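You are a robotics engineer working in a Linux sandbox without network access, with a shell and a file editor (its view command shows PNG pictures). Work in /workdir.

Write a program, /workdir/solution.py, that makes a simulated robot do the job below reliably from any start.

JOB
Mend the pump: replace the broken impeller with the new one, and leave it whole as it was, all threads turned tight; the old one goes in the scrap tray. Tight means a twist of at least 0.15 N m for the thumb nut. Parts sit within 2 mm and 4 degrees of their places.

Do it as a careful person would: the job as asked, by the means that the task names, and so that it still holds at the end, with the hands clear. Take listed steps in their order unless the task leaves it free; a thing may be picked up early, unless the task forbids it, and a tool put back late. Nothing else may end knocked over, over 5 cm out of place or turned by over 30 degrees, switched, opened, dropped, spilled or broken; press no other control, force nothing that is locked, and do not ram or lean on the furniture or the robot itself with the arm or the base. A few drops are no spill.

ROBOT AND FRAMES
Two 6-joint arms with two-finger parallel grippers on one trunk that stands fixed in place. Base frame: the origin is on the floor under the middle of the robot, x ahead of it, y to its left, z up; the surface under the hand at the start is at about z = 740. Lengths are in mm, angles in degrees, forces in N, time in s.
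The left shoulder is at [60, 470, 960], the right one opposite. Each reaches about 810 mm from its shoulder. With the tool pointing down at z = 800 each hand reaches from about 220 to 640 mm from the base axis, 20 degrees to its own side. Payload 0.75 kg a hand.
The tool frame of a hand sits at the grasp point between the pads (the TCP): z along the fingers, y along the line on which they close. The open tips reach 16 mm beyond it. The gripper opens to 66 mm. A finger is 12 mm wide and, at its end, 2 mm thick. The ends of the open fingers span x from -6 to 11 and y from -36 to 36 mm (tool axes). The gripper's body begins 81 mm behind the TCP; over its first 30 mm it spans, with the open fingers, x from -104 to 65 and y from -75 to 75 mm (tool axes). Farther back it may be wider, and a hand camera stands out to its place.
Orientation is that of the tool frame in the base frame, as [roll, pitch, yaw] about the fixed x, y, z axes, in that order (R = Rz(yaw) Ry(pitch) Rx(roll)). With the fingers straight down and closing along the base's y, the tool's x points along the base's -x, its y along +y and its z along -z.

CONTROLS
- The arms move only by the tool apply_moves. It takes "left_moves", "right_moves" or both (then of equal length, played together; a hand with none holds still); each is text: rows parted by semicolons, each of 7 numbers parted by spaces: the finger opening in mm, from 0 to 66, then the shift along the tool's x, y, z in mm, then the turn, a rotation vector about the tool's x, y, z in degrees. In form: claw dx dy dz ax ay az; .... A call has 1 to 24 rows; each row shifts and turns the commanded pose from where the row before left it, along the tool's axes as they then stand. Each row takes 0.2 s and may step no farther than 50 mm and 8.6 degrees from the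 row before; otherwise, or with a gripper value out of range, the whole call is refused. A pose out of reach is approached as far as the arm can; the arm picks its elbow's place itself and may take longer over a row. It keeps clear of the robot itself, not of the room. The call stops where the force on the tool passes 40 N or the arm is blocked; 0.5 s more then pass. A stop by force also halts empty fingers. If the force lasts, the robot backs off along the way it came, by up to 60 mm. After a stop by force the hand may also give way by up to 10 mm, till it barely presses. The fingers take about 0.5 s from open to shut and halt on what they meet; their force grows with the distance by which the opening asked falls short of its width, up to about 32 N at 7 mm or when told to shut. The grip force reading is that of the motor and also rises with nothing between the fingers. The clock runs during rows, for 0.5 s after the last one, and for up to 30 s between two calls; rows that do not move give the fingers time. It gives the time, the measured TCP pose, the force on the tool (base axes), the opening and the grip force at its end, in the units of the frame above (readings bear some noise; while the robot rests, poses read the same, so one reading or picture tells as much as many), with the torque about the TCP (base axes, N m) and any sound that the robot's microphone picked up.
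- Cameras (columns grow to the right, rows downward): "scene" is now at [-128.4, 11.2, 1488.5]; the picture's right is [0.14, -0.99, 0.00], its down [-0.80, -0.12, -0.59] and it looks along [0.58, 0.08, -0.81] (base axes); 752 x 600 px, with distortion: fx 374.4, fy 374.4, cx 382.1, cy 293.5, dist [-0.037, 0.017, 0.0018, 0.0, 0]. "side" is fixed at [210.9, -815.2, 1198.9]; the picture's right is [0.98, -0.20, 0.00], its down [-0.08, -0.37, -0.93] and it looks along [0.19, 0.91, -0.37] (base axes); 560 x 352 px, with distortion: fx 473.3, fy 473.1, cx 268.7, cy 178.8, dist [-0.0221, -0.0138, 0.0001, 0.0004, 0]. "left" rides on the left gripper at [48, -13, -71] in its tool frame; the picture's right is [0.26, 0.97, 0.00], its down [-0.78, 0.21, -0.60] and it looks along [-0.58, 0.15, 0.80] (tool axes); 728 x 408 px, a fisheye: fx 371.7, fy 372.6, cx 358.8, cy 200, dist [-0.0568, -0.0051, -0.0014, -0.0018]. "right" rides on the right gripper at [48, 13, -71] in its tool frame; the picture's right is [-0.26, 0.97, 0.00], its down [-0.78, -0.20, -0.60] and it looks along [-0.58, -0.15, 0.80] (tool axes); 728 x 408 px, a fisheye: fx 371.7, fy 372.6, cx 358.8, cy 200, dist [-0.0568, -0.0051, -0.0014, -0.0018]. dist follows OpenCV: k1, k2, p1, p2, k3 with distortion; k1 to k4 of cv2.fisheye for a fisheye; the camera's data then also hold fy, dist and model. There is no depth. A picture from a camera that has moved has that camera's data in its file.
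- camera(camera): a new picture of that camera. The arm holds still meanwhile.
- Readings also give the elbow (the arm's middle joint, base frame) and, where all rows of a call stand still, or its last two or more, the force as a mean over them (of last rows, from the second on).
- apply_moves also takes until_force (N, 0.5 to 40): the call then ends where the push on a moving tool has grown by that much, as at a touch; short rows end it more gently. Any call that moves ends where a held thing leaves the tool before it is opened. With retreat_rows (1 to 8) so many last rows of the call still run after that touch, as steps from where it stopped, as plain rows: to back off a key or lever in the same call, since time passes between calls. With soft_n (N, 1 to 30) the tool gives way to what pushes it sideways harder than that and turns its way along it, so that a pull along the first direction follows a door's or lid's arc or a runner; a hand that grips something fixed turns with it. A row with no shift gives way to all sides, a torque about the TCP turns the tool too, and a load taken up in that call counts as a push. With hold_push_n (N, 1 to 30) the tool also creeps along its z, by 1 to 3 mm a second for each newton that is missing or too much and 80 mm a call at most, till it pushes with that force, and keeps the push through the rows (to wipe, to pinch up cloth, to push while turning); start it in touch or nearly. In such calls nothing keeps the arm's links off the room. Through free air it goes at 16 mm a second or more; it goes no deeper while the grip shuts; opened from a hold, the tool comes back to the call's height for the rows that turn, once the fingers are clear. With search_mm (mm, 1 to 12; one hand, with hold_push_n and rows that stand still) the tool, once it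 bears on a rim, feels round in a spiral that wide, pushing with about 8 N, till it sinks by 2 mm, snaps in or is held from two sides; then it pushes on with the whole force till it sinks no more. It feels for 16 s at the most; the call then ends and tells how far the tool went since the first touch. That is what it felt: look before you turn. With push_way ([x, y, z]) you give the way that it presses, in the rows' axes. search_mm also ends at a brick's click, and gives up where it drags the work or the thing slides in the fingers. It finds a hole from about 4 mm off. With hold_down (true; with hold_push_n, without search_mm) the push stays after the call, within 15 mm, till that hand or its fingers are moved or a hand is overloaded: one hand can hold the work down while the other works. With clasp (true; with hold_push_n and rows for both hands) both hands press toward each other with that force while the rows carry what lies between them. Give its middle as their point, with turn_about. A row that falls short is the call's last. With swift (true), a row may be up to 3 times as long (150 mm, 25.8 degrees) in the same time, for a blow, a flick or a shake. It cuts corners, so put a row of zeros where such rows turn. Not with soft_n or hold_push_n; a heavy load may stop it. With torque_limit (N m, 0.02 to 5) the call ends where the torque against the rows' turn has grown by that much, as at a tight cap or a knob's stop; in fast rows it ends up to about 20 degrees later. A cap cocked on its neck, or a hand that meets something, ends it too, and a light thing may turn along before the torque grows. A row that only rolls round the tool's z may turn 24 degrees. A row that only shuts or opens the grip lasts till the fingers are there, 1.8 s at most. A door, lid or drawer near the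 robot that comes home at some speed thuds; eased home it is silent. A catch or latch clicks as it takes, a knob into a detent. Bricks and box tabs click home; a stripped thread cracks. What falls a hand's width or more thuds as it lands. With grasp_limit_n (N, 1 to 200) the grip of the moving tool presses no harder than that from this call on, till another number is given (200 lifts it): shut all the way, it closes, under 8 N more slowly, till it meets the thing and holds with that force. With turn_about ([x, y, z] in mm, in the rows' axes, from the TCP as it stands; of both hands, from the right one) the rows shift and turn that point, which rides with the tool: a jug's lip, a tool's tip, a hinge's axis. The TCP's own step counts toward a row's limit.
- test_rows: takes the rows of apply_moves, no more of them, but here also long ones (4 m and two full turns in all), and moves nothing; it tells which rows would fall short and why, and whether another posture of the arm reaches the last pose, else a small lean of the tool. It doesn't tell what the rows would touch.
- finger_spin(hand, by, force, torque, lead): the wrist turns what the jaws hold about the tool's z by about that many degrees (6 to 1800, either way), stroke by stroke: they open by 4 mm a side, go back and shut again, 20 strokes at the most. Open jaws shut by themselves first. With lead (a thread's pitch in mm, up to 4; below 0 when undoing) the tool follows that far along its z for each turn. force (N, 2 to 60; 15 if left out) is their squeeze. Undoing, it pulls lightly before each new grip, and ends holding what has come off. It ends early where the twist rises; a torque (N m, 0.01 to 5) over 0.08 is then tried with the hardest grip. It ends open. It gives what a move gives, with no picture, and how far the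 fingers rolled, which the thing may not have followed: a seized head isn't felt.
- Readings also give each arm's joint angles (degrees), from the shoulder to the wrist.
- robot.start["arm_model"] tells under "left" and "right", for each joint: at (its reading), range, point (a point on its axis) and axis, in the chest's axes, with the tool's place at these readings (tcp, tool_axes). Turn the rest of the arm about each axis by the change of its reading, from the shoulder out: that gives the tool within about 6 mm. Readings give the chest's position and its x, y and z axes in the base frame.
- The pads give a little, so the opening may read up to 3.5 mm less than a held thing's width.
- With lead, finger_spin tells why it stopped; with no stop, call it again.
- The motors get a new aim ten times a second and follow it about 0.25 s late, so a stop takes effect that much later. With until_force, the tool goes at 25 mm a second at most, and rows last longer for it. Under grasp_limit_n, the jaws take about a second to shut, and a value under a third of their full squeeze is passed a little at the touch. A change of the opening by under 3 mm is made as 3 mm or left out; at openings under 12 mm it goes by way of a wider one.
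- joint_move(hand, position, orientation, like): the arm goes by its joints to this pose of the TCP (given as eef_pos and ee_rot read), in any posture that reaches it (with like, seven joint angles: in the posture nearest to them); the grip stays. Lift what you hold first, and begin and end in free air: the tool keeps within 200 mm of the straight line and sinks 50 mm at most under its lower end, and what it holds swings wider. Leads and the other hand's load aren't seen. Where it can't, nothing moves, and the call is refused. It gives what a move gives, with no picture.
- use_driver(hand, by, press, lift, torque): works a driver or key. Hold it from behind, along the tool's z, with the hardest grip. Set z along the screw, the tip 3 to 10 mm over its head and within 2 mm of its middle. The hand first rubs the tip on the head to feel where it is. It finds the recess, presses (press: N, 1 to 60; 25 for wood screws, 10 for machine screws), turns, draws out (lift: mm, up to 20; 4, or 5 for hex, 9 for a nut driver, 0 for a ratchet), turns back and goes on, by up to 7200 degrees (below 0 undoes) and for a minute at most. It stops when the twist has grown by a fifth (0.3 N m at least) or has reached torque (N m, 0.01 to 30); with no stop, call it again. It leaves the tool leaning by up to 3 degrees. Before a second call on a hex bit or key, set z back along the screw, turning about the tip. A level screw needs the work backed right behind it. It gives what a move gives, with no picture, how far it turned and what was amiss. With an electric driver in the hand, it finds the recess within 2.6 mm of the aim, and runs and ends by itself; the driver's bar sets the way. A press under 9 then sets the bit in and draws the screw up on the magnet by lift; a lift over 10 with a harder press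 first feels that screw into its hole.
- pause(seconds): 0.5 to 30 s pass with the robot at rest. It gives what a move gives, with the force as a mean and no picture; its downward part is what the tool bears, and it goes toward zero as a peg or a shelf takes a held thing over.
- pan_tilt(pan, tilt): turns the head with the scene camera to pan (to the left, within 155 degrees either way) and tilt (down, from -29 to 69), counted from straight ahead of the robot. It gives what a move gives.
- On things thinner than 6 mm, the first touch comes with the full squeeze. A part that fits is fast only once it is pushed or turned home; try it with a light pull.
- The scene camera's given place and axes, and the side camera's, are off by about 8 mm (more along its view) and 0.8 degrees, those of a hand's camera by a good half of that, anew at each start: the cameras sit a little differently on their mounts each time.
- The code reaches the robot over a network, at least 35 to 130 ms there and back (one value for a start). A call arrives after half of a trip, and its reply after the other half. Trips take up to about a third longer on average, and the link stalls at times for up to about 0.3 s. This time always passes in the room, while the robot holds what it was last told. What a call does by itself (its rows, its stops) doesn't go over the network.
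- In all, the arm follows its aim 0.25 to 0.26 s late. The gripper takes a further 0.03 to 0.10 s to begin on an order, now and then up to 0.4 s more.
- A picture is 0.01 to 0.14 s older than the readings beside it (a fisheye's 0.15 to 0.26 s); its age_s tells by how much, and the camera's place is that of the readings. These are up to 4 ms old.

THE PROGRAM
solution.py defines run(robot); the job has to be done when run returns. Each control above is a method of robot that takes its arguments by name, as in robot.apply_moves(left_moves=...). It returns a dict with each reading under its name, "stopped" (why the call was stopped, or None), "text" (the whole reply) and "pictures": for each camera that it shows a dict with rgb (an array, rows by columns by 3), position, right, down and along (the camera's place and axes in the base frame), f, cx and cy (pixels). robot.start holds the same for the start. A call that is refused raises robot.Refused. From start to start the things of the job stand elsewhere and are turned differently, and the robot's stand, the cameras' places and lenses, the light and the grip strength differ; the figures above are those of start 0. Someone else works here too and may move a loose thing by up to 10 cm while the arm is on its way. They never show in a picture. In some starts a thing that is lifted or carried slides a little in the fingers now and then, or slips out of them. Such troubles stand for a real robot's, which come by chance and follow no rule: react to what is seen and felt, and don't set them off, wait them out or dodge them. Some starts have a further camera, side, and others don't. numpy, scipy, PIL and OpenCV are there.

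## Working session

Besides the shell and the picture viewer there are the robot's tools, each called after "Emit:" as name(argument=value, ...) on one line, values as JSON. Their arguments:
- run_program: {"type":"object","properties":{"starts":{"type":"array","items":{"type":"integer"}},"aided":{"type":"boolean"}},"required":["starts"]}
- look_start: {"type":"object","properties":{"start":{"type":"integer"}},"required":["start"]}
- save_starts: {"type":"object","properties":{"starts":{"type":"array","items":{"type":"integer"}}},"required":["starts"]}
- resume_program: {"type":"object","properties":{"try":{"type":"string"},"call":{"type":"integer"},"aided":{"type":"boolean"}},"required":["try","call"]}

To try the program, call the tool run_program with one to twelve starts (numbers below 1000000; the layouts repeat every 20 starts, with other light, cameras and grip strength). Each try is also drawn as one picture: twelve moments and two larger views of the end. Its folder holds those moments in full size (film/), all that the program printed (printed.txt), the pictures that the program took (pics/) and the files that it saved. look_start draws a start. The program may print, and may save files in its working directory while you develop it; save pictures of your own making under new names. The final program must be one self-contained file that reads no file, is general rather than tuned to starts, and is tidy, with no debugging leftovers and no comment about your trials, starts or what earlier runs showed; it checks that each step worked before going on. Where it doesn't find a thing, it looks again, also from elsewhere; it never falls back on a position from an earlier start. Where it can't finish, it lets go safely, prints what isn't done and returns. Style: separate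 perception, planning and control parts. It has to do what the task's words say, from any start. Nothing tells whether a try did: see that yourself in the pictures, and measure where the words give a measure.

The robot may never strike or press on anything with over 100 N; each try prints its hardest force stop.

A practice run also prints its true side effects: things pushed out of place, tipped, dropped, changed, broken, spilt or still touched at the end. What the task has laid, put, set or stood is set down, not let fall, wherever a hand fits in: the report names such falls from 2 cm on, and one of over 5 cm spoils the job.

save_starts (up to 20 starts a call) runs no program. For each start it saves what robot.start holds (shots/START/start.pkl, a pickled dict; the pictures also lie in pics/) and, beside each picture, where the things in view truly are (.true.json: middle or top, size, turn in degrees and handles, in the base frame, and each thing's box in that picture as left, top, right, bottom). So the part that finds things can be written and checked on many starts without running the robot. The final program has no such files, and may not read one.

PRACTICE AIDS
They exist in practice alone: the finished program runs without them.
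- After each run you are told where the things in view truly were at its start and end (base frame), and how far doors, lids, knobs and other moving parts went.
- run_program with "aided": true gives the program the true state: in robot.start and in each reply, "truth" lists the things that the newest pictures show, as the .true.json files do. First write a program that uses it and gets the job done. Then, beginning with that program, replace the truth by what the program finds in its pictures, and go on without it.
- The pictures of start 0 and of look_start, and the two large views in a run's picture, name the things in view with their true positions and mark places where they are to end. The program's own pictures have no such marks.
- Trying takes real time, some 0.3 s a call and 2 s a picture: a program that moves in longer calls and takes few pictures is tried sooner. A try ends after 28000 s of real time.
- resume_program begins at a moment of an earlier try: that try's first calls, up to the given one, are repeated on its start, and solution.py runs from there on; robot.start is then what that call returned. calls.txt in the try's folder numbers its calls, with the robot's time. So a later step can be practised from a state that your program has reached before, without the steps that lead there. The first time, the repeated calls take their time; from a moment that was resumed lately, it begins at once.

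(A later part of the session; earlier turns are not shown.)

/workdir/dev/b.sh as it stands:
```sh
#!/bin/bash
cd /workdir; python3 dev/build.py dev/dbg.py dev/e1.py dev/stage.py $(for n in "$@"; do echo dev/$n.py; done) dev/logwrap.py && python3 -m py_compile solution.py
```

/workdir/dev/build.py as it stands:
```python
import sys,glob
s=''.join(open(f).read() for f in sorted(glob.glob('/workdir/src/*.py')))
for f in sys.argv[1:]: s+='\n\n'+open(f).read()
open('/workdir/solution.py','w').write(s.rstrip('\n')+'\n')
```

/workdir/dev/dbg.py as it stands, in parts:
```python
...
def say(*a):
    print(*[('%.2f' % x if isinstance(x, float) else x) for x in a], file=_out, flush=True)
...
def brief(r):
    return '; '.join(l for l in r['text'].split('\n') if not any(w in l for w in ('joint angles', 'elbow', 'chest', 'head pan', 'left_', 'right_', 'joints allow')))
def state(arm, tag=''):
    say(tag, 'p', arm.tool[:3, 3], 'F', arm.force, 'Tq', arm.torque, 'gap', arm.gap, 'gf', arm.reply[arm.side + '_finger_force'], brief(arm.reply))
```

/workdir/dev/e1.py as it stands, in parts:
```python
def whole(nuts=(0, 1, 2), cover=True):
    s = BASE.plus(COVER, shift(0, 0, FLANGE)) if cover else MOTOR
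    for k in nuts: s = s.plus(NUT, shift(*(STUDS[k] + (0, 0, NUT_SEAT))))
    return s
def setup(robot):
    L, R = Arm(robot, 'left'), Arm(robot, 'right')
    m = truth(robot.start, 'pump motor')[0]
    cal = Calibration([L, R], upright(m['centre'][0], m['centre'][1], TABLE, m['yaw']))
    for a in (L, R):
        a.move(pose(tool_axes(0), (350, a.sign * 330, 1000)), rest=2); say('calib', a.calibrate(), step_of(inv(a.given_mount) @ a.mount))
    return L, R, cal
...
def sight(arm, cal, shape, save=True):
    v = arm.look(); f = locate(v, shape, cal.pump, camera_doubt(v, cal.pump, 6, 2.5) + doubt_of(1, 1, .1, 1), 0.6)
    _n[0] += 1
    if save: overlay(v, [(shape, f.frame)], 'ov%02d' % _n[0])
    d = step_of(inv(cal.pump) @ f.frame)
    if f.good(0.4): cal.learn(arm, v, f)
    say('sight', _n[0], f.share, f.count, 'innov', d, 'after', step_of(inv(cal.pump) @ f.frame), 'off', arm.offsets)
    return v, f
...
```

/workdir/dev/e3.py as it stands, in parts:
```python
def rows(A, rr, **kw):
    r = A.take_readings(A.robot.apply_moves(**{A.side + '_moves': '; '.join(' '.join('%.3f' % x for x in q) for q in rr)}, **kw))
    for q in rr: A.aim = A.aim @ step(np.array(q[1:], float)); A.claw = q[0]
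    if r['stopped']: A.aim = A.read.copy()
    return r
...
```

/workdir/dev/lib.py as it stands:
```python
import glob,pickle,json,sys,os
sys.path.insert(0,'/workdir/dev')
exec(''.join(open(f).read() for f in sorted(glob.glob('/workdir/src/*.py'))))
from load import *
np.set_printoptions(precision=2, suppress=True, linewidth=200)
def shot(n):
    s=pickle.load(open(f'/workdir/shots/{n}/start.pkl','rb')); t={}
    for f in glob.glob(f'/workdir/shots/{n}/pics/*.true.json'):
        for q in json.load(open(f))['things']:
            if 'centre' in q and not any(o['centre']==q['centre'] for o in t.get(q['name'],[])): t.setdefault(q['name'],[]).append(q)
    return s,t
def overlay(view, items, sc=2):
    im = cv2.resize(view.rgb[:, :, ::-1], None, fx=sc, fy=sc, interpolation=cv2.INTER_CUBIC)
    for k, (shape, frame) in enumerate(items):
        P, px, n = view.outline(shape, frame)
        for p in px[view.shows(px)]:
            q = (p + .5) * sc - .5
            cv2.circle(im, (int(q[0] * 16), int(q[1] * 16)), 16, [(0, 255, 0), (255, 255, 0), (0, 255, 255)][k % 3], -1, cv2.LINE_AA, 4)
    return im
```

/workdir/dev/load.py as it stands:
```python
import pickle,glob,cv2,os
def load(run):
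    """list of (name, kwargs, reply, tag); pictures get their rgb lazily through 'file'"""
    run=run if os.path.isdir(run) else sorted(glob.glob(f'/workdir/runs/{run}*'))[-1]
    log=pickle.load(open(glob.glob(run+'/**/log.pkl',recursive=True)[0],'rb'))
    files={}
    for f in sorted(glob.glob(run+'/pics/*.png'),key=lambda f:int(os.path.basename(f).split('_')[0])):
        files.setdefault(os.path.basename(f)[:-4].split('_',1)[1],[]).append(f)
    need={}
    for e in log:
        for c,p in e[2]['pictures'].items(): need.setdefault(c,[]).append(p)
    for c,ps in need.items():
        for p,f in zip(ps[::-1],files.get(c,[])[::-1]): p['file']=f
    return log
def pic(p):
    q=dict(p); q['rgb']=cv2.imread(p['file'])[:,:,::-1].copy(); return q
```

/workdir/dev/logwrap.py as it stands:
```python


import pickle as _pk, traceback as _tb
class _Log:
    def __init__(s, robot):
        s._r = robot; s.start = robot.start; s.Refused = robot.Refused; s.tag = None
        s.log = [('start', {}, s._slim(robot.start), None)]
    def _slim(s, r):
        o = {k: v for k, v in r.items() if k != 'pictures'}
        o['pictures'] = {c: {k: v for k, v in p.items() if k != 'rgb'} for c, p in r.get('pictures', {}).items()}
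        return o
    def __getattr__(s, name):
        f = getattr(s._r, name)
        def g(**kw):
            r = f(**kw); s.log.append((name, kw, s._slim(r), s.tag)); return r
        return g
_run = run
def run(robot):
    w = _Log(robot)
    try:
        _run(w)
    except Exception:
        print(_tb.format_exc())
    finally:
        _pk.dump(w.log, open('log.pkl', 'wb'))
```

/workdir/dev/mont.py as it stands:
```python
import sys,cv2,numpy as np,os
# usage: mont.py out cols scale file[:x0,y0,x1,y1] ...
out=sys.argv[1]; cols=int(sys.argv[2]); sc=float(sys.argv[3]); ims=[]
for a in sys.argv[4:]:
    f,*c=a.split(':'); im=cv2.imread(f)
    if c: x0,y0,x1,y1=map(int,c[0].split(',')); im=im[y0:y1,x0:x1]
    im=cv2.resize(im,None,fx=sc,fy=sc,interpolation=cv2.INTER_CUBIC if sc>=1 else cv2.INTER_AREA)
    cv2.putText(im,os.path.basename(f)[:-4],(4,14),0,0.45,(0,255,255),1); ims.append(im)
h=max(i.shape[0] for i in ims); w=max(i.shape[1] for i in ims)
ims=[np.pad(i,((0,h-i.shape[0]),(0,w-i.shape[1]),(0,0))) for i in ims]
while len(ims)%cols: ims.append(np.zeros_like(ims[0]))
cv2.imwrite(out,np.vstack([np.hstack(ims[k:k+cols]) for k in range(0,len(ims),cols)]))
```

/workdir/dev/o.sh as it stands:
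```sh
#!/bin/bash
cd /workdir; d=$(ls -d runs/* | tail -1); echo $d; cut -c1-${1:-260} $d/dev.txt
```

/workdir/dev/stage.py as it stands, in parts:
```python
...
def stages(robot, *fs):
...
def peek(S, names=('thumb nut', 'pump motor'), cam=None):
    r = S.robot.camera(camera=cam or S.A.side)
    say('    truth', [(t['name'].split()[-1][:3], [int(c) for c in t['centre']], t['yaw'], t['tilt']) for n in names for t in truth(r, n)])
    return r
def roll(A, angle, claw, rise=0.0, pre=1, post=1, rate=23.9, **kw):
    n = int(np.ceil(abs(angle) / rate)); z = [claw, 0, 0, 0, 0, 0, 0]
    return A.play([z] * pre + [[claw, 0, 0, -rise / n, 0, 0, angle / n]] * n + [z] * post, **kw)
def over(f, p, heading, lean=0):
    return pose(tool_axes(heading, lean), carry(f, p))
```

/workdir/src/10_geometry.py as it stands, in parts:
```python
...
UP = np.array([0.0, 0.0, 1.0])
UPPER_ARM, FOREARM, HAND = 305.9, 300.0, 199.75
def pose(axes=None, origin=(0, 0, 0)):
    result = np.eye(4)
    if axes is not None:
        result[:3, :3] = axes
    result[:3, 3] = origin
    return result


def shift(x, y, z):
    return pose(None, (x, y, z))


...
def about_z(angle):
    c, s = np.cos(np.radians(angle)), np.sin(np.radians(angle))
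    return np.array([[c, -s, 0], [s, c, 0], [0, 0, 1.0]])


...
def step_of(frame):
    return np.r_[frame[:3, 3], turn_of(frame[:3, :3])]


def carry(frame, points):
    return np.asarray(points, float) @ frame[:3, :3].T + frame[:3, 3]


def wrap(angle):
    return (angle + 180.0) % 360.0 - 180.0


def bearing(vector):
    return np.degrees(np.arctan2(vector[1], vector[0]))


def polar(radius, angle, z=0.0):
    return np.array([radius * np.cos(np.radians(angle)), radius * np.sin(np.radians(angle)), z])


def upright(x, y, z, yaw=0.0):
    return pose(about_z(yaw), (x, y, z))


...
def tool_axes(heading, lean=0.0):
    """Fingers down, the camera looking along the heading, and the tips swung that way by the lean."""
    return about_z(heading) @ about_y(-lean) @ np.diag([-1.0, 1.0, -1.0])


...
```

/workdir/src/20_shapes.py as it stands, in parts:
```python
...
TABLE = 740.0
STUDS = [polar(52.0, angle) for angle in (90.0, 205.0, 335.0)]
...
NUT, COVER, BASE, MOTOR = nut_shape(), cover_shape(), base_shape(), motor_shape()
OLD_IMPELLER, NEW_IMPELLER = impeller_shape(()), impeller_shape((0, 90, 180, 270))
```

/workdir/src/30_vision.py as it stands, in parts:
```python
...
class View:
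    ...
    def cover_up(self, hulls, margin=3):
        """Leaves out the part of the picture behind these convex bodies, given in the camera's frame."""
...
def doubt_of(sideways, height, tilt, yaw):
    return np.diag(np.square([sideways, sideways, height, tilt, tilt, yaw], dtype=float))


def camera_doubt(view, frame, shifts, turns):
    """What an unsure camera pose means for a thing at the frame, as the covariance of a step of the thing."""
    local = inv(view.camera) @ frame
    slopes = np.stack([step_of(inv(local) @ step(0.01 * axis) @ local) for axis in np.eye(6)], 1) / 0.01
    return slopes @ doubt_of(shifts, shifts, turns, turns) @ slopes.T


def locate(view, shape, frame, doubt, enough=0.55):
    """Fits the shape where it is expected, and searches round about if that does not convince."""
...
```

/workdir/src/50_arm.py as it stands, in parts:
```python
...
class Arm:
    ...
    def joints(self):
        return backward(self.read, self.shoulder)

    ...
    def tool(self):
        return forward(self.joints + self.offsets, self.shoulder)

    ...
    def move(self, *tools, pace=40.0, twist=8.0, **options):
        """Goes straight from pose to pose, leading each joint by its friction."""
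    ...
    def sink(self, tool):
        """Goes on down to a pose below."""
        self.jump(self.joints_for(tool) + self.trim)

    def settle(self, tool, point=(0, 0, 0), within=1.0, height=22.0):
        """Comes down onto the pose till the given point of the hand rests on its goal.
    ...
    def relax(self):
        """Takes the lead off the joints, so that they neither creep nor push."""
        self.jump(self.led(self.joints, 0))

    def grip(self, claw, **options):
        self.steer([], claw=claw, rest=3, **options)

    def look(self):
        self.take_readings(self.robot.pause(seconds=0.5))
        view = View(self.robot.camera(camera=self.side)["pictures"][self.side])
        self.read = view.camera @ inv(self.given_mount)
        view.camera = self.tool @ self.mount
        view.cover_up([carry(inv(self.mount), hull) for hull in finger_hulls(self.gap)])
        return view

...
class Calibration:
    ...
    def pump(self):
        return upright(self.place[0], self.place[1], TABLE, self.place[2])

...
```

```bash
cd /workdir
cat > dev/e13.py <<'EOF'
def hull_of(held, r, z0, z1, c=(0, 0, 0)): return carry(held, [polar(r, a, z) + c for a in range(0, 360, 20) for z in (z0, z1)])
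def s_pick_new(S): pass
def in_hand(A, shape, guess, doubt, name=None):
    v = A.look(); f = locate(v, shape, A.tool @ guess, doubt)
    if name: overlay(v, [(shape, f.frame)], name)
    say('in hand', f.share, f.count, step_of(inv(A.tool @ guess) @ f.frame), 'sd', np.sqrt(np.diag(f.spread)))
    return inv(A.tool) @ f.frame
def both(S, A, shape, hulls, target, name=None):
    cal = S.cal
    v = A.look(); g = locate(v, shape, A.tool @ S.held, doubt_of(.7, .7, 1.5, 1.5)); S.held = inv(A.tool) @ g.frame
    if name: overlay(v, [(shape, g.frame)], name + '0')
    v.cover_up([carry(inv(A.mount), hull_of(S.held, *h)) for h in hulls])
    f = locate(v, target, cal.pump, camera_doubt(v, cal.pump, 2, 1) + doubt_of(1, 1, .1, 1))
    if name: overlay(v, [(target, f.frame)], name)
    S.rel = step_of(inv(f.frame) @ g.frame); S.q = '%.2f/%d %.2f/%d' % (g.share, g.count, f.share, f.count)
    return f.frame
def s_click(S):
    A = S.A = S.L; cal = S.cal; h = bearing(cal.pump[:3, 3] - A.shoulder); names = ('pump motor', 'new impeller'); hulls = [(23, 0, 14), (8, 0, 22)]
    def goal(f, z, off=(0, 0)):
        T = over(f, (0, 0, z), h); foot = carry(T, S.held[:3, 3])
        return shift(*(T[:3, 3] - foot + about_z(h) @ (*off, 0))) @ T
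    A.move(goal(cal.pump, 125), rest=2); say(A.settle(goal(cal.pump, 100), S.held[:3, 3])); F = both(S, A, NEW_IMPELLER, hulls, MOTOR)
    say(A.settle(goal(F, 88), S.held[:3, 3]))
    F = both(S, A, NEW_IMPELLER, hulls, MOTOR); T = goal(F, 88, (-.2, -.3))
    e = A.settle(T, S.held[:3, 3], 0.35)
    for dz in (7, 12, 16, 20, 24, 28, 32, 36):
        A.sink(shift(0, 0, -dz) @ T); state(A, 'sink %d' % dz); t = A.reply['text']; both(S, A, NEW_IMPELLER, hulls, MOTOR); say('    ', S.rel, S.q, brief(A.reply)); peek(S, names)
        if 'click' in t + A.reply['text']: break
    A.relax(); state(A, 'relaxed'); A.move(shift(0, 0, 8) @ A.tool, pace=2, rest=2); state(A, 'pull'); peek(S, names); A.relax()
    A.grip(30); A.move(shift(0, 0, 40) @ A.tool, pace=15); peek(S, names); A.look()
    A.move(pose(tool_axes(h), (*A.tool[:2, 3], 940)), pose(tool_axes(-20), (350, 330, 1000)))
    del S.A
def s_pick_cover(S):
    A = S.A = S.R; cal = S.cal; N = upright(406, -131, TABLE, -79); h = bearing(N[:3, 3] - A.shoulder)
    A.move(over(N, (0, 0, 160), h), claw=60); A.settle(over(N, (0, 0, 95), h))
    v = A.look(); f = locate(v, COVER, N, doubt_of(4, 2, .7, 4)); say('cover', f.share, f.count, step_of(f.frame), np.sqrt(np.diag(f.spread))); overlay(v, [(COVER, f.frame)], 'a')
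    N = f.frame; G = over(N, (0, 0, 58), h); say('settle', A.settle(G)); A.relax()
    A.grip(0, grasp_limit_n=200); state(A, 'grip'); held = inv(A.tool) @ N
    A.move(shift(0, 0, 130) @ G, pace=20, rest=2)
    S.held = in_hand(A, COVER, held, doubt_of(2, 2, 3, 3), 'b'); peek(S, ('pump cover',)); say('cover', step_of(A.tool @ S.held))
    del S.A
def s_try_cover(S):
    A = S.A = S.R; cal = S.cal; h = bearing(cal.pump[:3, 3] - A.shoulder); names = ('pump motor', 'pump cover')
    hulls = [(37, 0, 27), (17, 0, 55), (12, 4, 24, polar(42, 34)), (12, 4, 24, polar(58, 34))] + [(9.5, 0, 5, s) for s in STUDS] + [(12, 0, 5, s * .75) for s in STUDS]
    goal = lambda f, z, off=(0, 0, 0): shift(*(about_z(h) @ (off[0], off[1], 0))) @ f @ upright(0, 0, z, off[2]) @ inv(S.held)
    A.move(goal(cal.pump, 125), rest=2); say(A.settle(goal(cal.pump, 104), S.held[:3, 3])); F = both(S, A, COVER, hulls, MOTOR, 'c')
    say(A.settle(goal(F, 92), S.held[:3, 3]))
    for off in ((0, 0, 0), (0, 0, 0), (0, 0, 0), (1, 0, 0), (-1, 0, 0), (0, 1, 0), (0, -1, 0), (0, 0, 1), (0, 0, -1)):
        F = both(S, A, COVER, hulls, MOTOR, 'd'); T = goal(F, 92, off)
        e = A.settle(T, S.held[:3, 3], 0.35); both(S, A, COVER, hulls, MOTOR); R = about_z(cal.place[2] - h); r0 = np.r_[R @ S.rel[:3], S.rel[3:]]; p0 = carry(A.tool, S.held[:3, 3]); held = S.held
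        A.sink(shift(0, 0, -9) @ T)
        both(S, A, COVER, hulls, MOTOR); d = about_z(-h) @ (carry(A.tool, held[:3, 3]) - p0); Fz = A.force
        say('off', off, 'e', e, 'seen', r0, 'dip', d, 'F', Fz, 'seen', R @ S.rel[:3], S.rel[3:], S.q)
        A.move(shift(0, 0, 8) @ T, pace=4); A.settle(T, S.held[:3, 3], 2)
        if A.gap < 8: break
    peek(S, names)
    del S.A
def run(robot): stages(robot, s_pick_new, s_click, s_pick_cover, s_try_cover)
EOF
dev/b.sh e13
```

```text
(no output)
```

Emit:
resume_program(try="020_start0", call=314, aided=true)

```text
start 0: the program ran to its end; ended at 860 s after 336 calls; force stops 0; side effects: pump cover is still touched; picture: runs/032_start0/film.png
truly, at the start (base frame, mm): pump motor middle [335.0, 4.0, 784.0], turned -74.0 degrees; pump cover middle [347.0, 5.0, 835.0], turned -74.0 degrees; new impeller middle [309.0, 265.0, 757.0], turned 24.0 degrees; thumb nut middle [385.0, 18.0, 831.0], turned -74.0 degrees; thumb nut middle [301.0, 43.0, 831.0], turned -74.0 degrees; thumb nut middle [327.0, -47.0, 831.0], turned -74.0 degrees; broken impeller middle [334.0, 5.0, 822.0], turned -74.0 degrees; scrap tray top [509.0, -221.0, 744.0], turned 78.0 degrees; brown parts board middle [379.0, 228.0, 749.0], turned -91.0 degrees; scrap tray middle [509.0, -221.0, 755.0], turned -102.0 degrees; folded work shorts middle [412.0, 537.0, 764.0], turned -89.0 degrees; folded work shorts middle [402.0, 532.0, 748.0], turned -91.0 degrees; blue work shorts middle [714.0, 286.0, 774.0], its own corners (two of the hem, then the upper outer ends) [[668.0, 296.0, 741.0], [677.0, 167.0, 741.0], [781.0, 168.0, 745.0], [807.0, 316.0, 742.0]], the middle of its top edge [734.0, 211.0, 741.0], 18% lying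 open; black plug middle [310.0, -418.0, 770.0], turned -90.0 degrees; green plug middle [348.0, -418.0, 770.0], turned -90.0 degrees
truly, at the end (base frame, mm): pump motor middle [334.0, 5.0, 784.0], turned -74.0 degrees; pump cover middle [346.0, 6.0, 851.0], turned -75.0 degrees; new impeller middle [334.0, 5.0, 822.0], turned 7.0 degrees; thumb nut middle [332.0, -238.0, 758.0], turned -19.0 degrees; thumb nut middle [334.0, -303.0, 758.0], turned -142.0 degrees; thumb nut middle [330.0, -171.0, 758.0], turned -53.0 degrees; broken impeller middle [506.0, -220.0, 755.0], turned -106.0 degrees; scrap tray top [510.0, -222.0, 744.0], turned 78.0 degrees; brown parts board middle [379.0, 228.0, 749.0], turned -91.0 degrees; scrap tray middle [510.0, -222.0, 755.0], turned -102.0 degrees; folded work shorts middle [412.0, 537.0, 764.0], turned -89.0 degrees; folded work shorts middle [402.0, 532.0, 748.0], turned -91.0 degrees; pump leaflet middle [718.0, -102.0, 873.0], turned -90.0 degrees; green plug middle [348.0, -418.0, 770.0], turned -90.0 degrees; black plug middle [310.0, -418.0, 770.0], turned -90.0 degrees; brown plug middle [386.0, -418.0, 770.0], turned -90.0 degrees
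```

```bash
cd /workdir && dev/o.sh | sed 's/  */ /g'
```

```text
runs/032_start0
== s_click
[-0.47 -0.4 -0.32 0. ]
[-0.84 -0.27 -0.13 0. ]
sink 7 p [334.94 6.48 852.62] F [ 0.2 -1.5 3.8] Tq [ 0.1 0.01 -0.07] gap 12.70 gf 32.00 time: 571.9
 [-0.05 -0.33 81.44 -0.08 0.78 80.21] 0.73/77 0.96/107 time: 573.0
 truth [('mot', [335, 4, 784], -74.0, 0), ('imp', [335, 4, 832], 7.0, 1)]
sink 12 p [335.25 6.77 847.15] F [ 0.9 -1.1 1.8] Tq [ 0.08 0.05 -0.09] gap 12.70 gf 32.40 time: 574.0
 [-0.11 -0.38 76.1 -0.24 0.79 80.39] 0.65/77 0.97/106 time: 575.1
 truth [('mot', [335, 4, 784], -74.0, 0), ('imp', [335, 4, 827], 7.0, 1)]
sink 16 p [335.07 6.37 842.97] F [ 0.6 -1.8 3.4] Tq [ 0.1 0.06 -0.05] gap 12.70 gf 31.90 time: 576.1
 [-0.02 -0.4 72.57 -0.49 0.33 80.37] 0.66/76 0.98/114 time: 577.2
 truth [('mot', [335, 4, 784], -74.0, 0), ('imp', [335, 4, 823], 7.0, 1)]
sink 20 p [335.17 6.38 842.78] F [ 1.3 -2.7 8.3] Tq [ 0.2 0.15 -0.07] gap 12.70 gf 31.60 time: 578.2
 [-0.01 -0.42 72.64 -0.58 0.36 80.44] 0.71/76 0.98/113 time: 579.2
 truth [('mot', [335, 4, 784], -74.0, 0), ('imp', [335, 4, 823], 7.0, 0)]
sink 24 p [335.27 6.29 842.68] F [ 1. -0.1 13.8] Tq [ 0.23 0.2 -0.04] gap 12.70 gf 32.10 time: 580.3
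 [ 0.1 -0.33 72.49 -0.5 0.38 80.51] 0.72/76 0.97/113 time: 581.4
 truth [('mot', [335, 4, 784], -74.0, 0), ('imp', [335, 4, 823], 7.0, 0)]
sink 28 p [335.27 6.2 842.59] F [-0.5 -0.3 16.7] Tq [ 0.28 0.2 -0.07] gap 12.70 gf 32.80 time: 582.4
 [ 0.13 -0.22 72.3 -0.48 0.54 80.68] 0.82/74 0.97/113 time: 583.5
 truth [('mot', [335, 4, 784], -74.0, 0), ('imp', [335, 4, 823], 7.0, 0)]
sink 32 p [335.36 6.22 842.6 ] F [-1.4 3.1 19.9] Tq [ 0.34 0.23 -0.06] gap 12.70 gf 31.80 time: 584.5
 [ 0.18 -0.12 72.14 -0.39 0.47 80.84] 0.77/73 0.98/113 time: 585.6
 truth [('mot', [335, 4, 784], -74.0, 0), ('imp', [335, 4, 823], 7.0, 0)]
sink 36 p [335.46 6.12 842.4 ] F [-2.3 5.8 24.2] Tq [ 0.33 0.24 -0.05] gap 12.70 gf 32.20 time: 586.6
 [ 0.12 -0.08 71.95 0.03 0.88 81.08] 0.72/74 0.98/113 time: 587.7
 truth [('mot', [335, 4, 784], -74.0, 0), ('imp', [335, 4, 822], 7.0, 1)]
relaxed p [335.07 6.32 841.41] F [-2.1 2.5 -1.6] Tq [-0.14 -0.18 0.02] gap 12.70 gf 31.30 time: 588.7
pull p [334.05 7.81 841.47] F [ -2.1 3.1 -13.8] Tq [-0.15 -0.15 -0.14] gap 12.70 gf 32.10 time: 590.5
 truth [('mot', [334, 5, 784], -74.0, 0), ('imp', [334, 5, 822], 7.0, 0)]
 truth [('mot', [334, 5, 784], -74.0, 0), ('imp', [334, 5, 822], 7.0, 0)]
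CHECKPOINT s_click calls 331 time 599.10
== s_pick_cover
cover 0.85 306 [ 402.97 -133.26 740.69 0.33 -0.14 -77.98] [0.08 0.11 0.18 0.12 0.11 0.11]
settle [-0.62 0.68 0.26 1. ]
grip p [ 401.37 -132.53 798.26] F [2.6 1.2 0.7] Tq [-0.03 0.11 0.02] gap 33.50 gf 31.90 time: 615.2
in hand 0.87 218 [-1.82 -0.82 0.49 -0.14 0.51 0.01] sd [0.08 0.1 0.11 0.14 0.11 0.13]
 truth [('cov', [413, -134, 896], -78.0, 0)]
cover [ 401.36 -132.12 869.13 0.11 0.22 -77.85]
CHECKPOINT s_pick_cover calls 350 time 620.00
== s_try_cover
[ 0.37 -0.43 -2.02 0. ]
[0.14 0.58 0.17 1. ]
off (0, 0, 0) e [ 0.11 -0.38 -0.03 4. ] seen [-0.31 -0.23 90.79 -0.02 -0.01 -0.14] dip [ 0.37 -0.12 -8.4 ] F [1.6 1.3 1.4] seen [ 0.52 -0.22 82.49] [ 0.11 0.01 -0.28] 0.89/218 0.81/37
off (0, 0, 0) e [-0.2 -0.31 0.55 6. ] seen [-0.59 0.35 90.19 -0.1 -0.13 -0.26] dip [ 0.33 -0.19 -7.99] F [0.6 1.2 2.4] seen [-0.07 0.34 82.41] [ 0.04 -0.1 -0.39] 0.86/217 0.82/34
off (0, 0, 0) e [-0.08 0.13 -0.01 1. ] seen [ 0.27 0.45 91.46 0.07 -0.01 -0.42] dip [ 1.15 -0.2 -2.59] F [ 3.1 5.6 11.7] seen [ 1.12 0.28 88.79] [ 0.31 0.03 -1.55] 0.65/225 0.97/38
off (1, 0, 0) e [-0.13 0.15 0.33 1. ] seen [ 0.76 0.61 90.38 -0.07 0.07 -0.36] dip [ 1.92 -0.11 -1.97] F [ 4.1 6.5 10.7] seen [ 1.92 0.92 88.48] [-0.85 0.06 -2.91] 0.91/206 0.97/39
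off (-1, 0, 0) e [-0.2 -0.06 0.03 5. ] seen [-1. 0.1 90.7 -0.02 0.08 0.1 ] dip [ 0.85 0.1 -8.17] F [1.2 1.4 3.1] seen [-0.23 0.1 82.49] [0.1 0.12 0.19] 0.89/206 0.97/35
off (0, 1, 0) e [-0.19 0.14 -0.04 1. ] seen [ 0.02 1.34 91.16 -0.19 0.07 0.03] dip [ 0.03 -0.39 -8.54] F [1. 2.5 2.2] seen [ 0.14 0.61 82.69] [-0.01 0.03 0.04] 0.89/207 0.97/36
off (0, -1, 0) e [ 0.25 -0.16 -0.12 0. ] seen [-0.03 -1.07 91.4 -0.05 -0.04 -0.06] dip [ 0.31 0.57 -8.53] F [1.8 1.5 3.1] seen [ 0.44 -0.6 83.06] [ 0.07 -0.03 0.05] 0.89/207 0.97/39
off (0, 0, 1) e [-0.04 -0.26 -0.18 5. ] seen [-0.19 -0.01 91.01 -0.05 0.13 1.02] dip [ 1.33 0.1 -8.97] F [2.3 3.1 2.2] seen [ 0.29 0.08 82.21] [-0.49 -0.23 0.91] 0.92/210 1.00/33
off (0, 0, -1) e [ 0.48 0.15 1.46 11. ] seen [ 0.12 0.12 87.51 0.56 0.17 -1.07] dip [ 0.21 -0.27 -11.65] F [1.5 2.5 3.2] seen [ 0.09 -0.02 75.64] [ 0.2 0.04 -0.72] 0.88/223 1.00/33
 truth [('mot', [334, 5, 784], -74.0, 0), ('cov', [346, 6, 852], -75.0, 1)]
CHECKPOINT s_try_cover calls 592 time 859.90
```

```bash
cd /workdir && ls runs/032_start0 && python3 dev/mont.py view/m.jpg 2 0.55 runs/032_start0/c0.jpg runs/032_start0/c.jpg runs/032_start0/d0.jpg runs/032_start0/d.jpg && cat > /tmp/a.py <<'EOF'
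import sys; sys.path.insert(0,'/workdir/dev')
from lib import *
log=load('032_start0')
for i,(name,kw,r,_) in enumerate(log):
    if 'heard' in r.get('text','') or r.get('stopped'): print(i,name,r.get('time'),[l for l in r['text'].split('\n') if 'heard' in l or 'stop' in l])
print([k for k in log[5][2]]); print(log[8][2]['text']); print([ (k,v) for k,v in [e for e in log if e[0]=='camera'][0][2].items() if k not in('pictures','truth')])
EOF
python3 /tmp/a.py; ls -l --time-style=full-iso runs/032_start0/pics | awk '{print $7,$9}' | sed -n '2p;$p'; ls -l --time-style=full-iso solution.py runs/032_start0/film.png | awk '{print $7,$9}'
```

```text
a.jpg
b.jpg
c.jpg
c0.jpg
calls.txt
d.jpg
d0.jpg
dev.txt
film
film.png
log.pkl
pics
printed.txt
solution.py
['stopped', 'text', 'time', 'left_eef_pos', 'left_ee_rot', 'left_force', 'left_mean force', 'left_torque', 'left_finger_gap', 'left_finger_force', 'left_joint angles', 'left_elbow', 'right_eef_pos', 'right_ee_rot', 'right_force', 'right_mean force', 'right_torque', 'right_finger_gap', 'right_finger_force', 'right_joint angles', 'right_elbow', 'chest position', 'chest axes', 'head pan, tilt', 'truth', 'pictures']
time: 545.8
left_eef_pos: [336.6, 7.0, 878.7]
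left_ee_rot: [178.7, -1.2, 121.4]
left_force: [1.0, -1.6, 2.5]
left_torque: [0.1, -0.04, -0.07]
left_finger_gap: 12.7
left_finger_force: 32.9
left_joint angles: [59.6, 43.4, 0.0, 57.9, -1.3, 80.0, 1.2]
left_elbow: [186.1, 254.9, 1136.9]
right_eef_pos: [345.9, -340.5, 997.1]
right_ee_rot: [-178.6, -1.5, -160.7]
right_force: [2.0, 0.7, -0.1]
right_torque: [-0.02, -0.04, -0.05]
right_finger_gap: 66.0
right_finger_force: 0.0
right_joint angles: [25.2, -6.0, 0.0, 109.1, -1.3, 78.6, 6.0]
right_elbow: [85.2, -458.1, 1265.0]
chest position: [-0.1, -0.0, 960.0]
chest axes: [[1.0, 0.0, 0.0], [0.0, 1.0, 0.0], [0.0, 0.0, 1.0]]
head pan, tilt: [8.2, 54.0]
[('stopped', None), ('text', 'taken'), ('taken', '')]
00:00:00.000000000 370_left.json
00:00:00.000000000 708_right.png
00:00:00.000000000 runs/032_start0/film.png
13:32:21.992853342 solution.py
```

View /workdir/view/m.jpg

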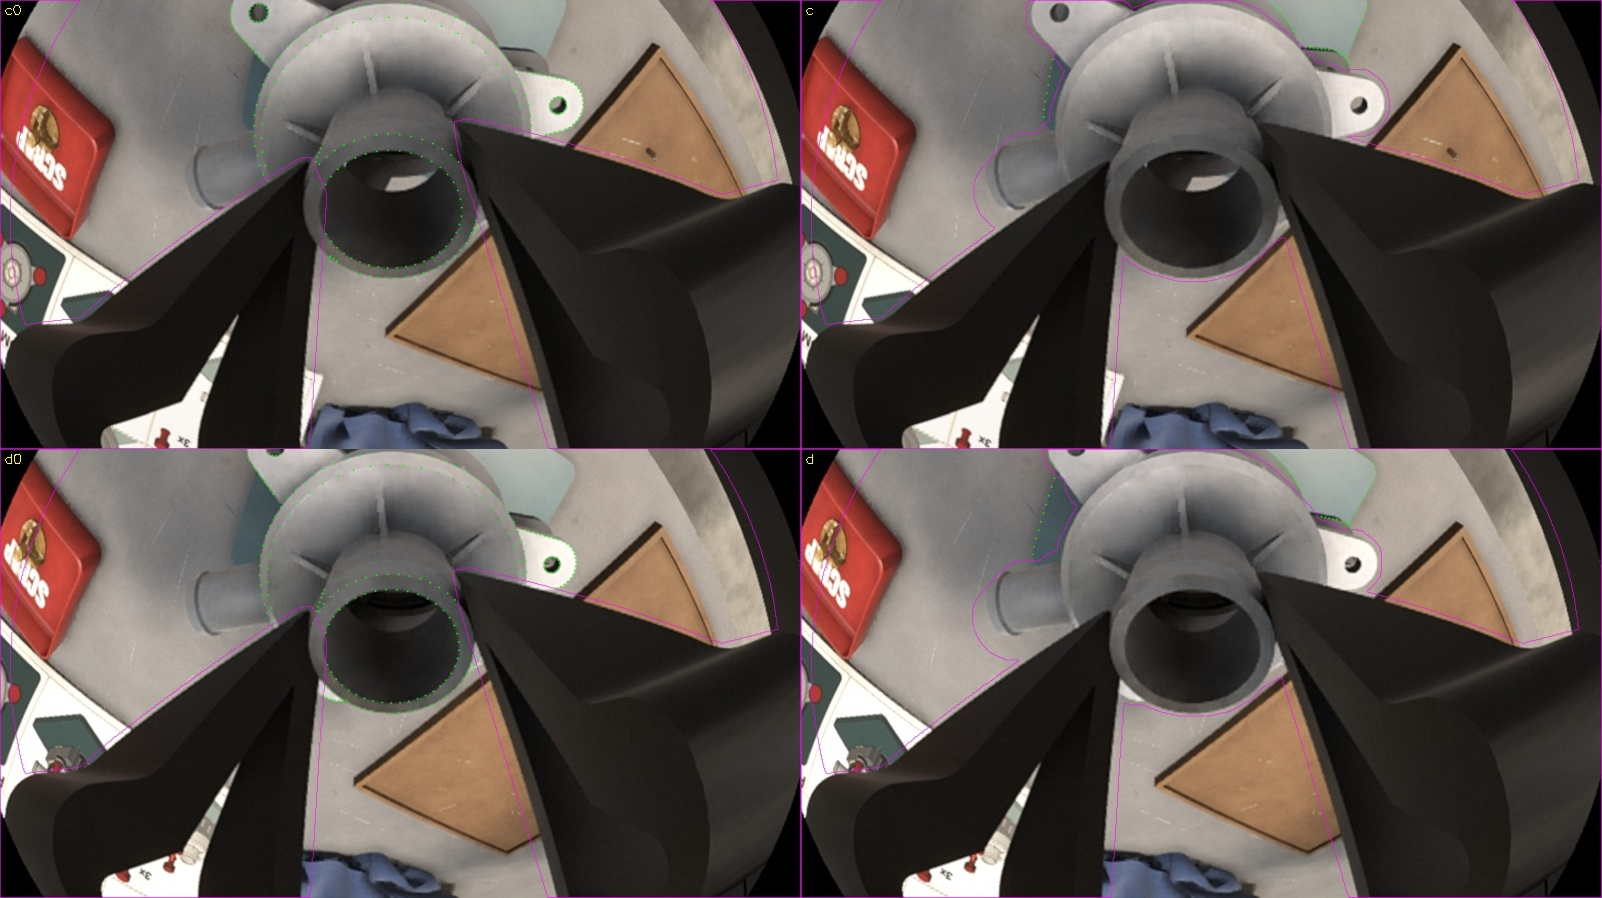

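```bash
cd /workdir
cat > dev/e14.py <<'EOF'
import time
def hand_at(p, az, lean, roll=0.0, point=(0, 0, 0)):
    return pose(tool_axes(az, lean) @ about_z(roll), p) @ shift(*-np.array(point, float))
def lean_for(A, p, point, D=580):
    az = bearing(p - A.shoulder)
    return next(l for l in range(0, 45) if norm(carry(hand_at(p, az, l, 0, point), (0, 0, -HAND)) - A.shoulder) <= D)
def s_setup(S):
    say('T0', time.time() % 1e5)
    S.L, S.R, S.cal = setup(S.robot); cal = S.cal; p = cal.pump[:3, 3]
    d = [[norm((carry(cal.pump, s) - a.shoulder)[:2]) for a in (S.L, S.R)] for s in STUDS]; S.k = int(np.argmax(np.min(d, 1))); S.side = 'LR'[int(np.argmin(d[S.k]))]; say(np.array(d), S.k, S.side)
    A = getattr(S, S.side); az = bearing(p - A.shoulder)
    for back, z, dy in ((90, 950, 0), (70, 900, 40), (70, 900, -40)):
        q = p - polar(back, az + dy) + (0, 0, z - TABLE); a = bearing(q - A.shoulder)
        A.move(hand_at(q, a, max(10, lean_for(A, q, (0, 0, 0), 570)), -dy), rest=1); sight(A, cal, whole(), False)
def s_lean(S):
    A = S.A = getattr(S, S.side); cal = S.cal; k = S.k; P = (0, 0, 10)
    p = carry(cal.pump, STUDS[k] + (0, 0, 106)); az = bearing(p - A.shoulder); lean = lean_for(A, p + 25 * UP, P); say('lean', lean, 'rad-az', wrap(bearing(p - cal.pump[:3, 3]) - az))
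    A.move(hand_at(p + 45 * UP, az, lean + 3, 0, P), claw=36); say(A.settle(hand_at(p + 25 * UP, az, lean, 0, P), P, 2)); v, f = sight(A, cal, whole())
    T = hand_at(carry(f.frame, STUDS[k] + (0, 0, 106)), az, lean, 0, P); say(A.settle(T, P, .7), A.joints); A.relax(); j = A.joints[5]
    v, f = sight(A, cal, whole()); say('rel', carry(inv(f.frame) @ A.tool, P) - STUDS[k]); peek(S)
    for psi, n in ((35, 4), (55, 4), (80, 4), (120, 3), (160, 2)):
        roll(A, j + psi - A.command[5], 34)
        for i in range(n):
            roll(A, -2 * psi, 0, grasp_limit_n=26); state(A, 'psi %d' % psi); peek(S)
            roll(A, 2 * psi, 34)
    say('T1', time.time() % 1e5)
    del S.A
def run(robot): stages(robot, s_setup, s_lean)
EOF
dev/b.sh e14; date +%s | cut -c6-
```

```text
92854
```

Emit:
run_program(starts=[11,10,15], aided=true)

```text
start 11: the program ran to its end; ended at 39 s after 35 calls; force stops 0; side effects: none; picture: runs/033_start11/film.png
truly, at the start (base frame, mm): pump motor middle [550.0, -130.0, 784.0], turned -41.0 degrees; pump cover middle [560.0, -122.0, 835.0], turned -41.0 degrees; new impeller middle [494.0, 127.0, 757.0], turned 122.0 degrees; thumb nut middle [584.0, -91.0, 831.0], turned -41.0 degrees; thumb nut middle [500.0, -116.0, 831.0], turned -41.0 degrees; thumb nut middle [572.0, -177.0, 831.0], turned -41.0 degrees; scrap tray top [543.0, -339.0, 744.0], turned 66.0 degrees; brown parts board middle [450.0, 90.0, 749.0], turned -90.0 degrees; scrap tray middle [543.0, -339.0, 755.0], turned -114.0 degrees; black plug middle [360.0, -568.0, 770.0], turned -90.0 degrees; green plug middle [398.0, -568.0, 770.0], turned -90.0 degrees
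truly, at the end (base frame, mm): pump motor middle [550.0, -130.0, 784.0], turned -41.0 degrees; pump cover middle [560.0, -122.0, 835.0], turned -41.0 degrees; new impeller middle [494.0, 127.0, 757.0], turned 122.0 degrees; thumb nut middle [584.0, -91.0, 831.0], turned -41.0 degrees; thumb nut middle [500.0, -116.0, 831.0], turned -41.0 degrees; thumb nut middle [572.0, -177.0, 831.0], turned -41.0 degrees; broken impeller middle [549.0, -130.0, 822.0], turned -41.0 degrees; scrap tray top [543.0, -339.0, 744.0], turned 66.0 degrees; pump leaflet middle [769.0, -244.0, 873.0], turned -90.0 degrees; brown parts board middle [450.0, 90.0, 749.0], turned -90.0 degrees; scrap tray middle [543.0, -339.0, 755.0], turned -114.0 degrees; folded work shorts middle [462.0, 387.0, 764.0], turned -89.0 degrees; folded work shorts middle [453.0, 382.0, 748.0], turned -91.0 degrees; blue work shorts middle [764.0, 136.0, 774.0], its own corners (two of the hem, then the upper outer ends) [[718.0, 146.0, 741.0], [727.0, 17.0, 741.0], [831.0, 18.0, 745.0], [857.0, 166.0, 742.0]], the middle of its top edge [784.0, 60.0, 741.0], 18% lying open
Traceback (most recent call last):
  File "solution.py", line 831, in run
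    _run(w)
    ~~~~^^^
  File "solution.py", line 808, in run
    def run(robot): stages(robot, s_setup, s_lean)
                    ~~~~~~^^^^^^^^^^^^^^^^^^^^^^^^
  File "solution.py", line 765, in stages
    say('==', f.__name__); f(S)
                           ~^^^
  File "solution.py", line 802, in s_lean
    roll(A, j + psi - A.command[5], 34)
                      ^^^^^^^^^
AttributeError: 'Arm' object has no attribute 'command'

start 10: the program ran to its end; ended at 36 s after 32 calls; force stops 0; side effects: none; picture: runs/033_start10/film.png
truly, at the start (base frame, mm): pump motor middle [453.0, 27.0, 784.0], turned -101.0 degrees; pump cover middle [464.0, 23.0, 835.0], turned -101.0 degrees; new impeller middle [459.0, 282.0, 757.0], turned -171.0 degrees; thumb nut middle [504.0, 17.0, 831.0], turned -101.0 degrees; thumb nut middle [440.0, 78.0, 831.0], turned -101.0 degrees; thumb nut middle [422.0, -15.0, 831.0], turned -101.0 degrees; scrap tray top [379.0, -179.0, 744.0], turned 121.0 degrees; scrap tray middle [379.0, -179.0, 755.0], turned -59.0 degrees; brown parts board middle [450.0, 240.0, 749.0], turned -90.0 degrees; black plug middle [360.0, -418.0, 770.0], turned -90.0 degrees; green plug middle [398.0, -418.0, 770.0], turned -90.0 degrees; brown plug middle [436.0, -418.0, 770.0], turned -90.0 degrees; blue plug middle [474.0, -418.0, 770.0], turned -90.0 degrees
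truly, at the end (base frame, mm): pump motor middle [453.0, 27.0, 784.0], turned -101.0 degrees; pump cover middle [464.0, 23.0, 835.0], turned -101.0 degrees; new impeller middle [459.0, 282.0, 757.0], turned -171.0 degrees; thumb nut middle [504.0, 17.0, 831.0], turned -101.0 degrees; thumb nut middle [440.0, 78.0, 831.0], turned -101.0 degrees; thumb nut middle [422.0, -15.0, 831.0], turned -101.0 degrees; broken impeller middle [452.0, 28.0, 822.0], turned -101.0 degrees; scrap tray top [379.0, -179.0, 744.0], turned 121.0 degrees; brown parts board middle [450.0, 240.0, 749.0], turned -90.0 degrees; black plug middle [360.0, -418.0, 770.0], turned -90.0 degrees; pump leaflet middle [737.0, -92.0, 873.0], turned -91.0 degrees; green plug middle [398.0, -418.0, 770.0], turned -90.0 degrees; scrap tray middle [379.0, -179.0, 755.0], turned -59.0 degrees; brown plug middle [436.0, -418.0, 770.0], turned -90.0 degrees; blue plug middle [474.0, -418.0, 770.0], turned -90.0 degrees; blue work shorts middle [764.0, 286.0, 774.0], its own corners (two of the hem, then the upper outer ends) [[718.0, 296.0, 741.0], [727.0, 167.0, 741.0], [831.0, 168.0, 745.0], [857.0, 316.0, 742.0]], the middle of its top edge [784.0, 210.0, 741.0], 18% lying open
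Traceback (most recent call last):
  File "solution.py", line 831, in run
    _run(w)
    ~~~~^^^
  File "solution.py", line 808, in run
    def run(robot): stages(robot, s_setup, s_lean)
                    ~~~~~~^^^^^^^^^^^^^^^^^^^^^^^^
  File "solution.py", line 765, in stages
    say('==', f.__name__); f(S)
                           ~^^^
  File "solution.py", line 802, in s_lean
    roll(A, j + psi - A.command[5], 34)
                      ^^^^^^^^^
AttributeError: 'Arm' object has no attribute 'command'

start 15: the program ran to its end; ended at 34 s after 32 calls; force stops 0; side effects: none; picture: runs/033_start15/film.png
truly, at the start (base frame, mm): pump motor middle [441.0, 19.0, 784.0], turned -59.0 degrees; pump cover middle [452.0, 24.0, 835.0], turned -59.0 degrees; new impeller middle [420.0, 258.0, 757.0], turned 88.0 degrees; thumb nut middle [485.0, 47.0, 831.0], turned -59.0 degrees; thumb nut middle [398.0, 48.0, 831.0], turned -59.0 degrees; thumb nut middle [447.0, -32.0, 831.0], turned -59.0 degrees; scrap tray top [530.0, -216.0, 744.0], turned 116.0 degrees; brown parts board middle [450.0, 240.0, 749.0], turned -90.0 degrees; scrap tray middle [530.0, -216.0, 755.0], turned -64.0 degrees; black plug middle [360.0, -418.0, 770.0], turned -90.0 degrees; green plug middle [398.0, -418.0, 770.0], turned -90.0 degrees; brown plug middle [436.0, -418.0, 770.0], turned -90.0 degrees; blue plug middle [474.0, -418.0, 770.0], turned -90.0 degrees
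truly, at the end (base frame, mm): pump motor middle [441.0, 19.0, 784.0], turned -59.0 degrees; pump cover middle [452.0, 24.0, 835.0], turned -59.0 degrees; new impeller middle [420.0, 258.0, 757.0], turned 88.0 degrees; thumb nut middle [485.0, 47.0, 831.0], turned -59.0 degrees; thumb nut middle [398.0, 48.0, 831.0], turned -59.0 degrees; thumb nut middle [447.0, -32.0, 831.0], turned -59.0 degrees; scrap tray top [530.0, -216.0, 744.0], turned 116.0 degrees; brown parts board middle [450.0, 240.0, 749.0], turned -90.0 degrees; black plug middle [360.0, -418.0, 770.0], turned -90.0 degrees; green plug middle [398.0, -418.0, 770.0], turned -90.0 degrees; brown plug middle [436.0, -418.0, 770.0], turned -90.0 degrees; blue plug middle [474.0, -418.0, 770.0], turned -90.0 degrees; scrap tray middle [530.0, -216.0, 755.0], turned -64.0 degrees; pump leaflet middle [750.0, -85.0, 873.0], turned -86.0 degrees; blue work shorts middle [764.0, 286.0, 774.0], its own corners (two of the hem, then the upper outer ends) [[718.0, 296.0, 741.0], [727.0, 167.0, 741.0], [831.0, 168.0, 745.0], [857.0, 316.0, 742.0]], the middle of its top edge [784.0, 210.0, 741.0], 18% lying open
Traceback (most recent call last):
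  File "solution.py", line 831, in run
    _run(w)
    ~~~~^^^
  File "solution.py", line 808, in run
    def run(robot): stages(robot, s_setup, s_lean)
                    ~~~~~~^^^^^^^^^^^^^^^^^^^^^^^^
  File "solution.py", line 765, in stages
    say('==', f.__name__); f(S)
                           ~^^^
  File "solution.py", line 802, in s_lean
    roll(A, j + psi - A.command[5], 34)
                      ^^^^^^^^^
AttributeError: 'Arm' object has no attribute 'command'
```

```bash
cd /workdir && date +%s | cut -c6-; for d in runs/033*; do echo $d; cat $d/printed.txt | head; sed 's/  */ /g; s/, 0)/)/g' $d/dev.txt | cut -c1-200 | awk 'NR<12 || !/^sight/' ; done | head -150
```

```text
92990
runs/033_start10
Traceback (most recent call last):
  File "solution.py", line 831, in run
    _run(w)
    ~~~~^^^
  File "solution.py", line 808, in run
    def run(robot): stages(robot, s_setup, s_lean)
                    ~~~~~~^^^^^^^^^^^^^^^^^^^^^^^^
  File "solution.py", line 765, in stages
    say('==', f.__name__); f(S)
                           ~^^^
== s_setup
T0 92907.48
calib True [-0.21 -1.65 0.76 0.11 -0.01 -0.3 ]
calib True [-1.48 1.25 -0.78 -0.1 -0.17 0.11]
[[634.21 659.18]
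 [546.56 666.74]
 [605.44 581.73]] 0 L
sight 1 0.74 548 innov [10.95 6.11 7.33 1.09 -2.65 3.33] after [ 0.09 0.05 -0.04 0.04 -0.07 0.01] off [-0.16 -0.84 1.6 1.24 0.65 0.85]
sight 2 0.70 499 innov [ 1.43 -3.72 0.28 -0.38 -0.72 -0.16] after [ 0.67 -0.61 0.33 -0.16 -0.36 -0.07] off [ 0.02 -0.81 1.58 1.22 0.72 3.05]
sight 3 0.74 439 innov [-0.88 1.13 -0.13 0.57 0.54 0.07] after [-0.56 0.86 0.09 0.39 0.38 0.04] off [ 0.05 -0.81 1.56 0.97 0.81 3.05]
CHECKPOINT s_setup calls 16 time 20.30
== s_lean
lean 17 rad-az 34.78
[-0.14 1.17 -0.82 1. ]
[-0.23 -0.09 0.12 0. ] [-45.75 63.7 35.53 -0.77 62.4 -3.01]
rel [ -1.98 1.12 105.49]
 truth [('nut', [504, 17, 831], -101.0), ('nut', [440, 78, 831], -101.0), ('nut', [422, -15, 831], -101.0), ('mot', [453, 27, 784], -101.0)]
runs/033_start11
Traceback (most recent call last):
  File "solution.py", line 831, in run
    _run(w)
    ~~~~^^^
  File "solution.py", line 808, in run
    def run(robot): stages(robot, s_setup, s_lean)
                    ~~~~~~^^^^^^^^^^^^^^^^^^^^^^^^
  File "solution.py", line 765, in stages
    say('==', f.__name__); f(S)
                           ~^^^
== s_setup
T0 92907.07
calib True [ 2.81 3.95 -12.3 0.02 0.28 0.04]
calib True [-2.19 1.6 -0.49 0.27 -0.04 -0.39]
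[[767.41 647.05]
 [732.38 565.07]
 [824.79 589.02]] 0 R
sight 1 0.77 557 innov [ 9.28 -0.88 0.29 -0.45 -1.58 -0.69] after [ 0.05 -0.02 0.01 -0.02 -0.03 -0. ] off [-0.03 -0.99 1.54 1.6 -1.61 0.15]
sight 2 0.81 410 innov [-0.65 1.36 0.93 0.07 -0.35 0.05] after [ 0.05 0.16 0.42 0.04 -0.2 0.01] off [-0.2 -0.83 1.37 1.97 -1.51 -0.94]
sight 3 0.69 532 innov [-0.14 -1.32 -0.71 -0.02 0.19 0.04] after [ 0.07 -0.52 -0.31 -0.02 0.1 0.03] off [-0.21 -0.89 1.4 1.96 -1.5 -1.35]
CHECKPOINT s_setup calls 16 time 19.80
== s_lean
lean 22 rad-az 12.94
[-0.11 -0.13 -0.24 1. ]
[-0.61 -0.03 0.76 1. ] [36.44 64.8 34.9 -2.05 59.03 1.47]
rel [ -1.18 0.19 104.99]
 truth [('nut', [584, -91, 831], -41.0), ('nut', [500, -116, 831], -41.0), ('nut', [572, -177, 831], -41.0), ('mot', [550, -130, 784], -41.0)]
runs/033_start15
Traceback (most recent call last):
  File "solution.py", line 831, in run
    _run(w)
    ~~~~^^^
  File "solution.py", line 808, in run
    def run(robot): stages(robot, s_setup, s_lean)
                    ~~~~~~^^^^^^^^^^^^^^^^^^^^^^^^
  File "solution.py", line 765, in stages
    say('==', f.__name__); f(S)
                           ~^^^
== s_setup
T0 92907.50
calib True [ 4.56 -3.4 0.84 0.11 0.25 0.12]
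calib True [ 0.08 -2.84 0.21 -0.15 0.22 0.15]
[[601.03 668.67]
 [540.68 618.5 ]
 [634.22 583.56]] 0 L
sight 1 0.69 541 innov [-6.88 -5.72 -2.01 -3.11 0.31 2.6 ] after [-0.01 -0.1 0.01 -0.09 -0. 0. ] off [-0.54 -0.97 1.44 2.72 -2.26 1.31]
sight 2 0.65 573 innov [ 0.92 0.86 0.22 -0.26 -0.33 0.2 ] after [ 0.21 0.08 0.15 -0.12 -0.16 0.08] off [-0.68 -0.91 1.32 3.06 -2.04 0.4 ]
sight 3 0.72 475 innov [ 0.26 0.9 0.79 0.35 -0.05 -0.23] after [ 0.12 0.66 0.52 0.27 -0.02 -0.14] off [-0.67 -0.87 1.3 2.97 -2.02 0.44]
CHECKPOINT s_setup calls 16 time 19.20
== s_lean
lean 9 rad-az 75.95
[-1.4 -1.05 -0.18 0. ]
[-0.01 -0.6 0.03 1. ] [-43.39 63.04 35.86 -3.03 73.34 -0.61]
rel [ 0.76 1.25 105.56]
 truth [('nut', [485, 47, 831], -59.0), ('nut', [398, 48, 831], -59.0), ('nut', [447, -32, 831], -59.0), ('mot', [441, 19, 784], -59.0)]
```

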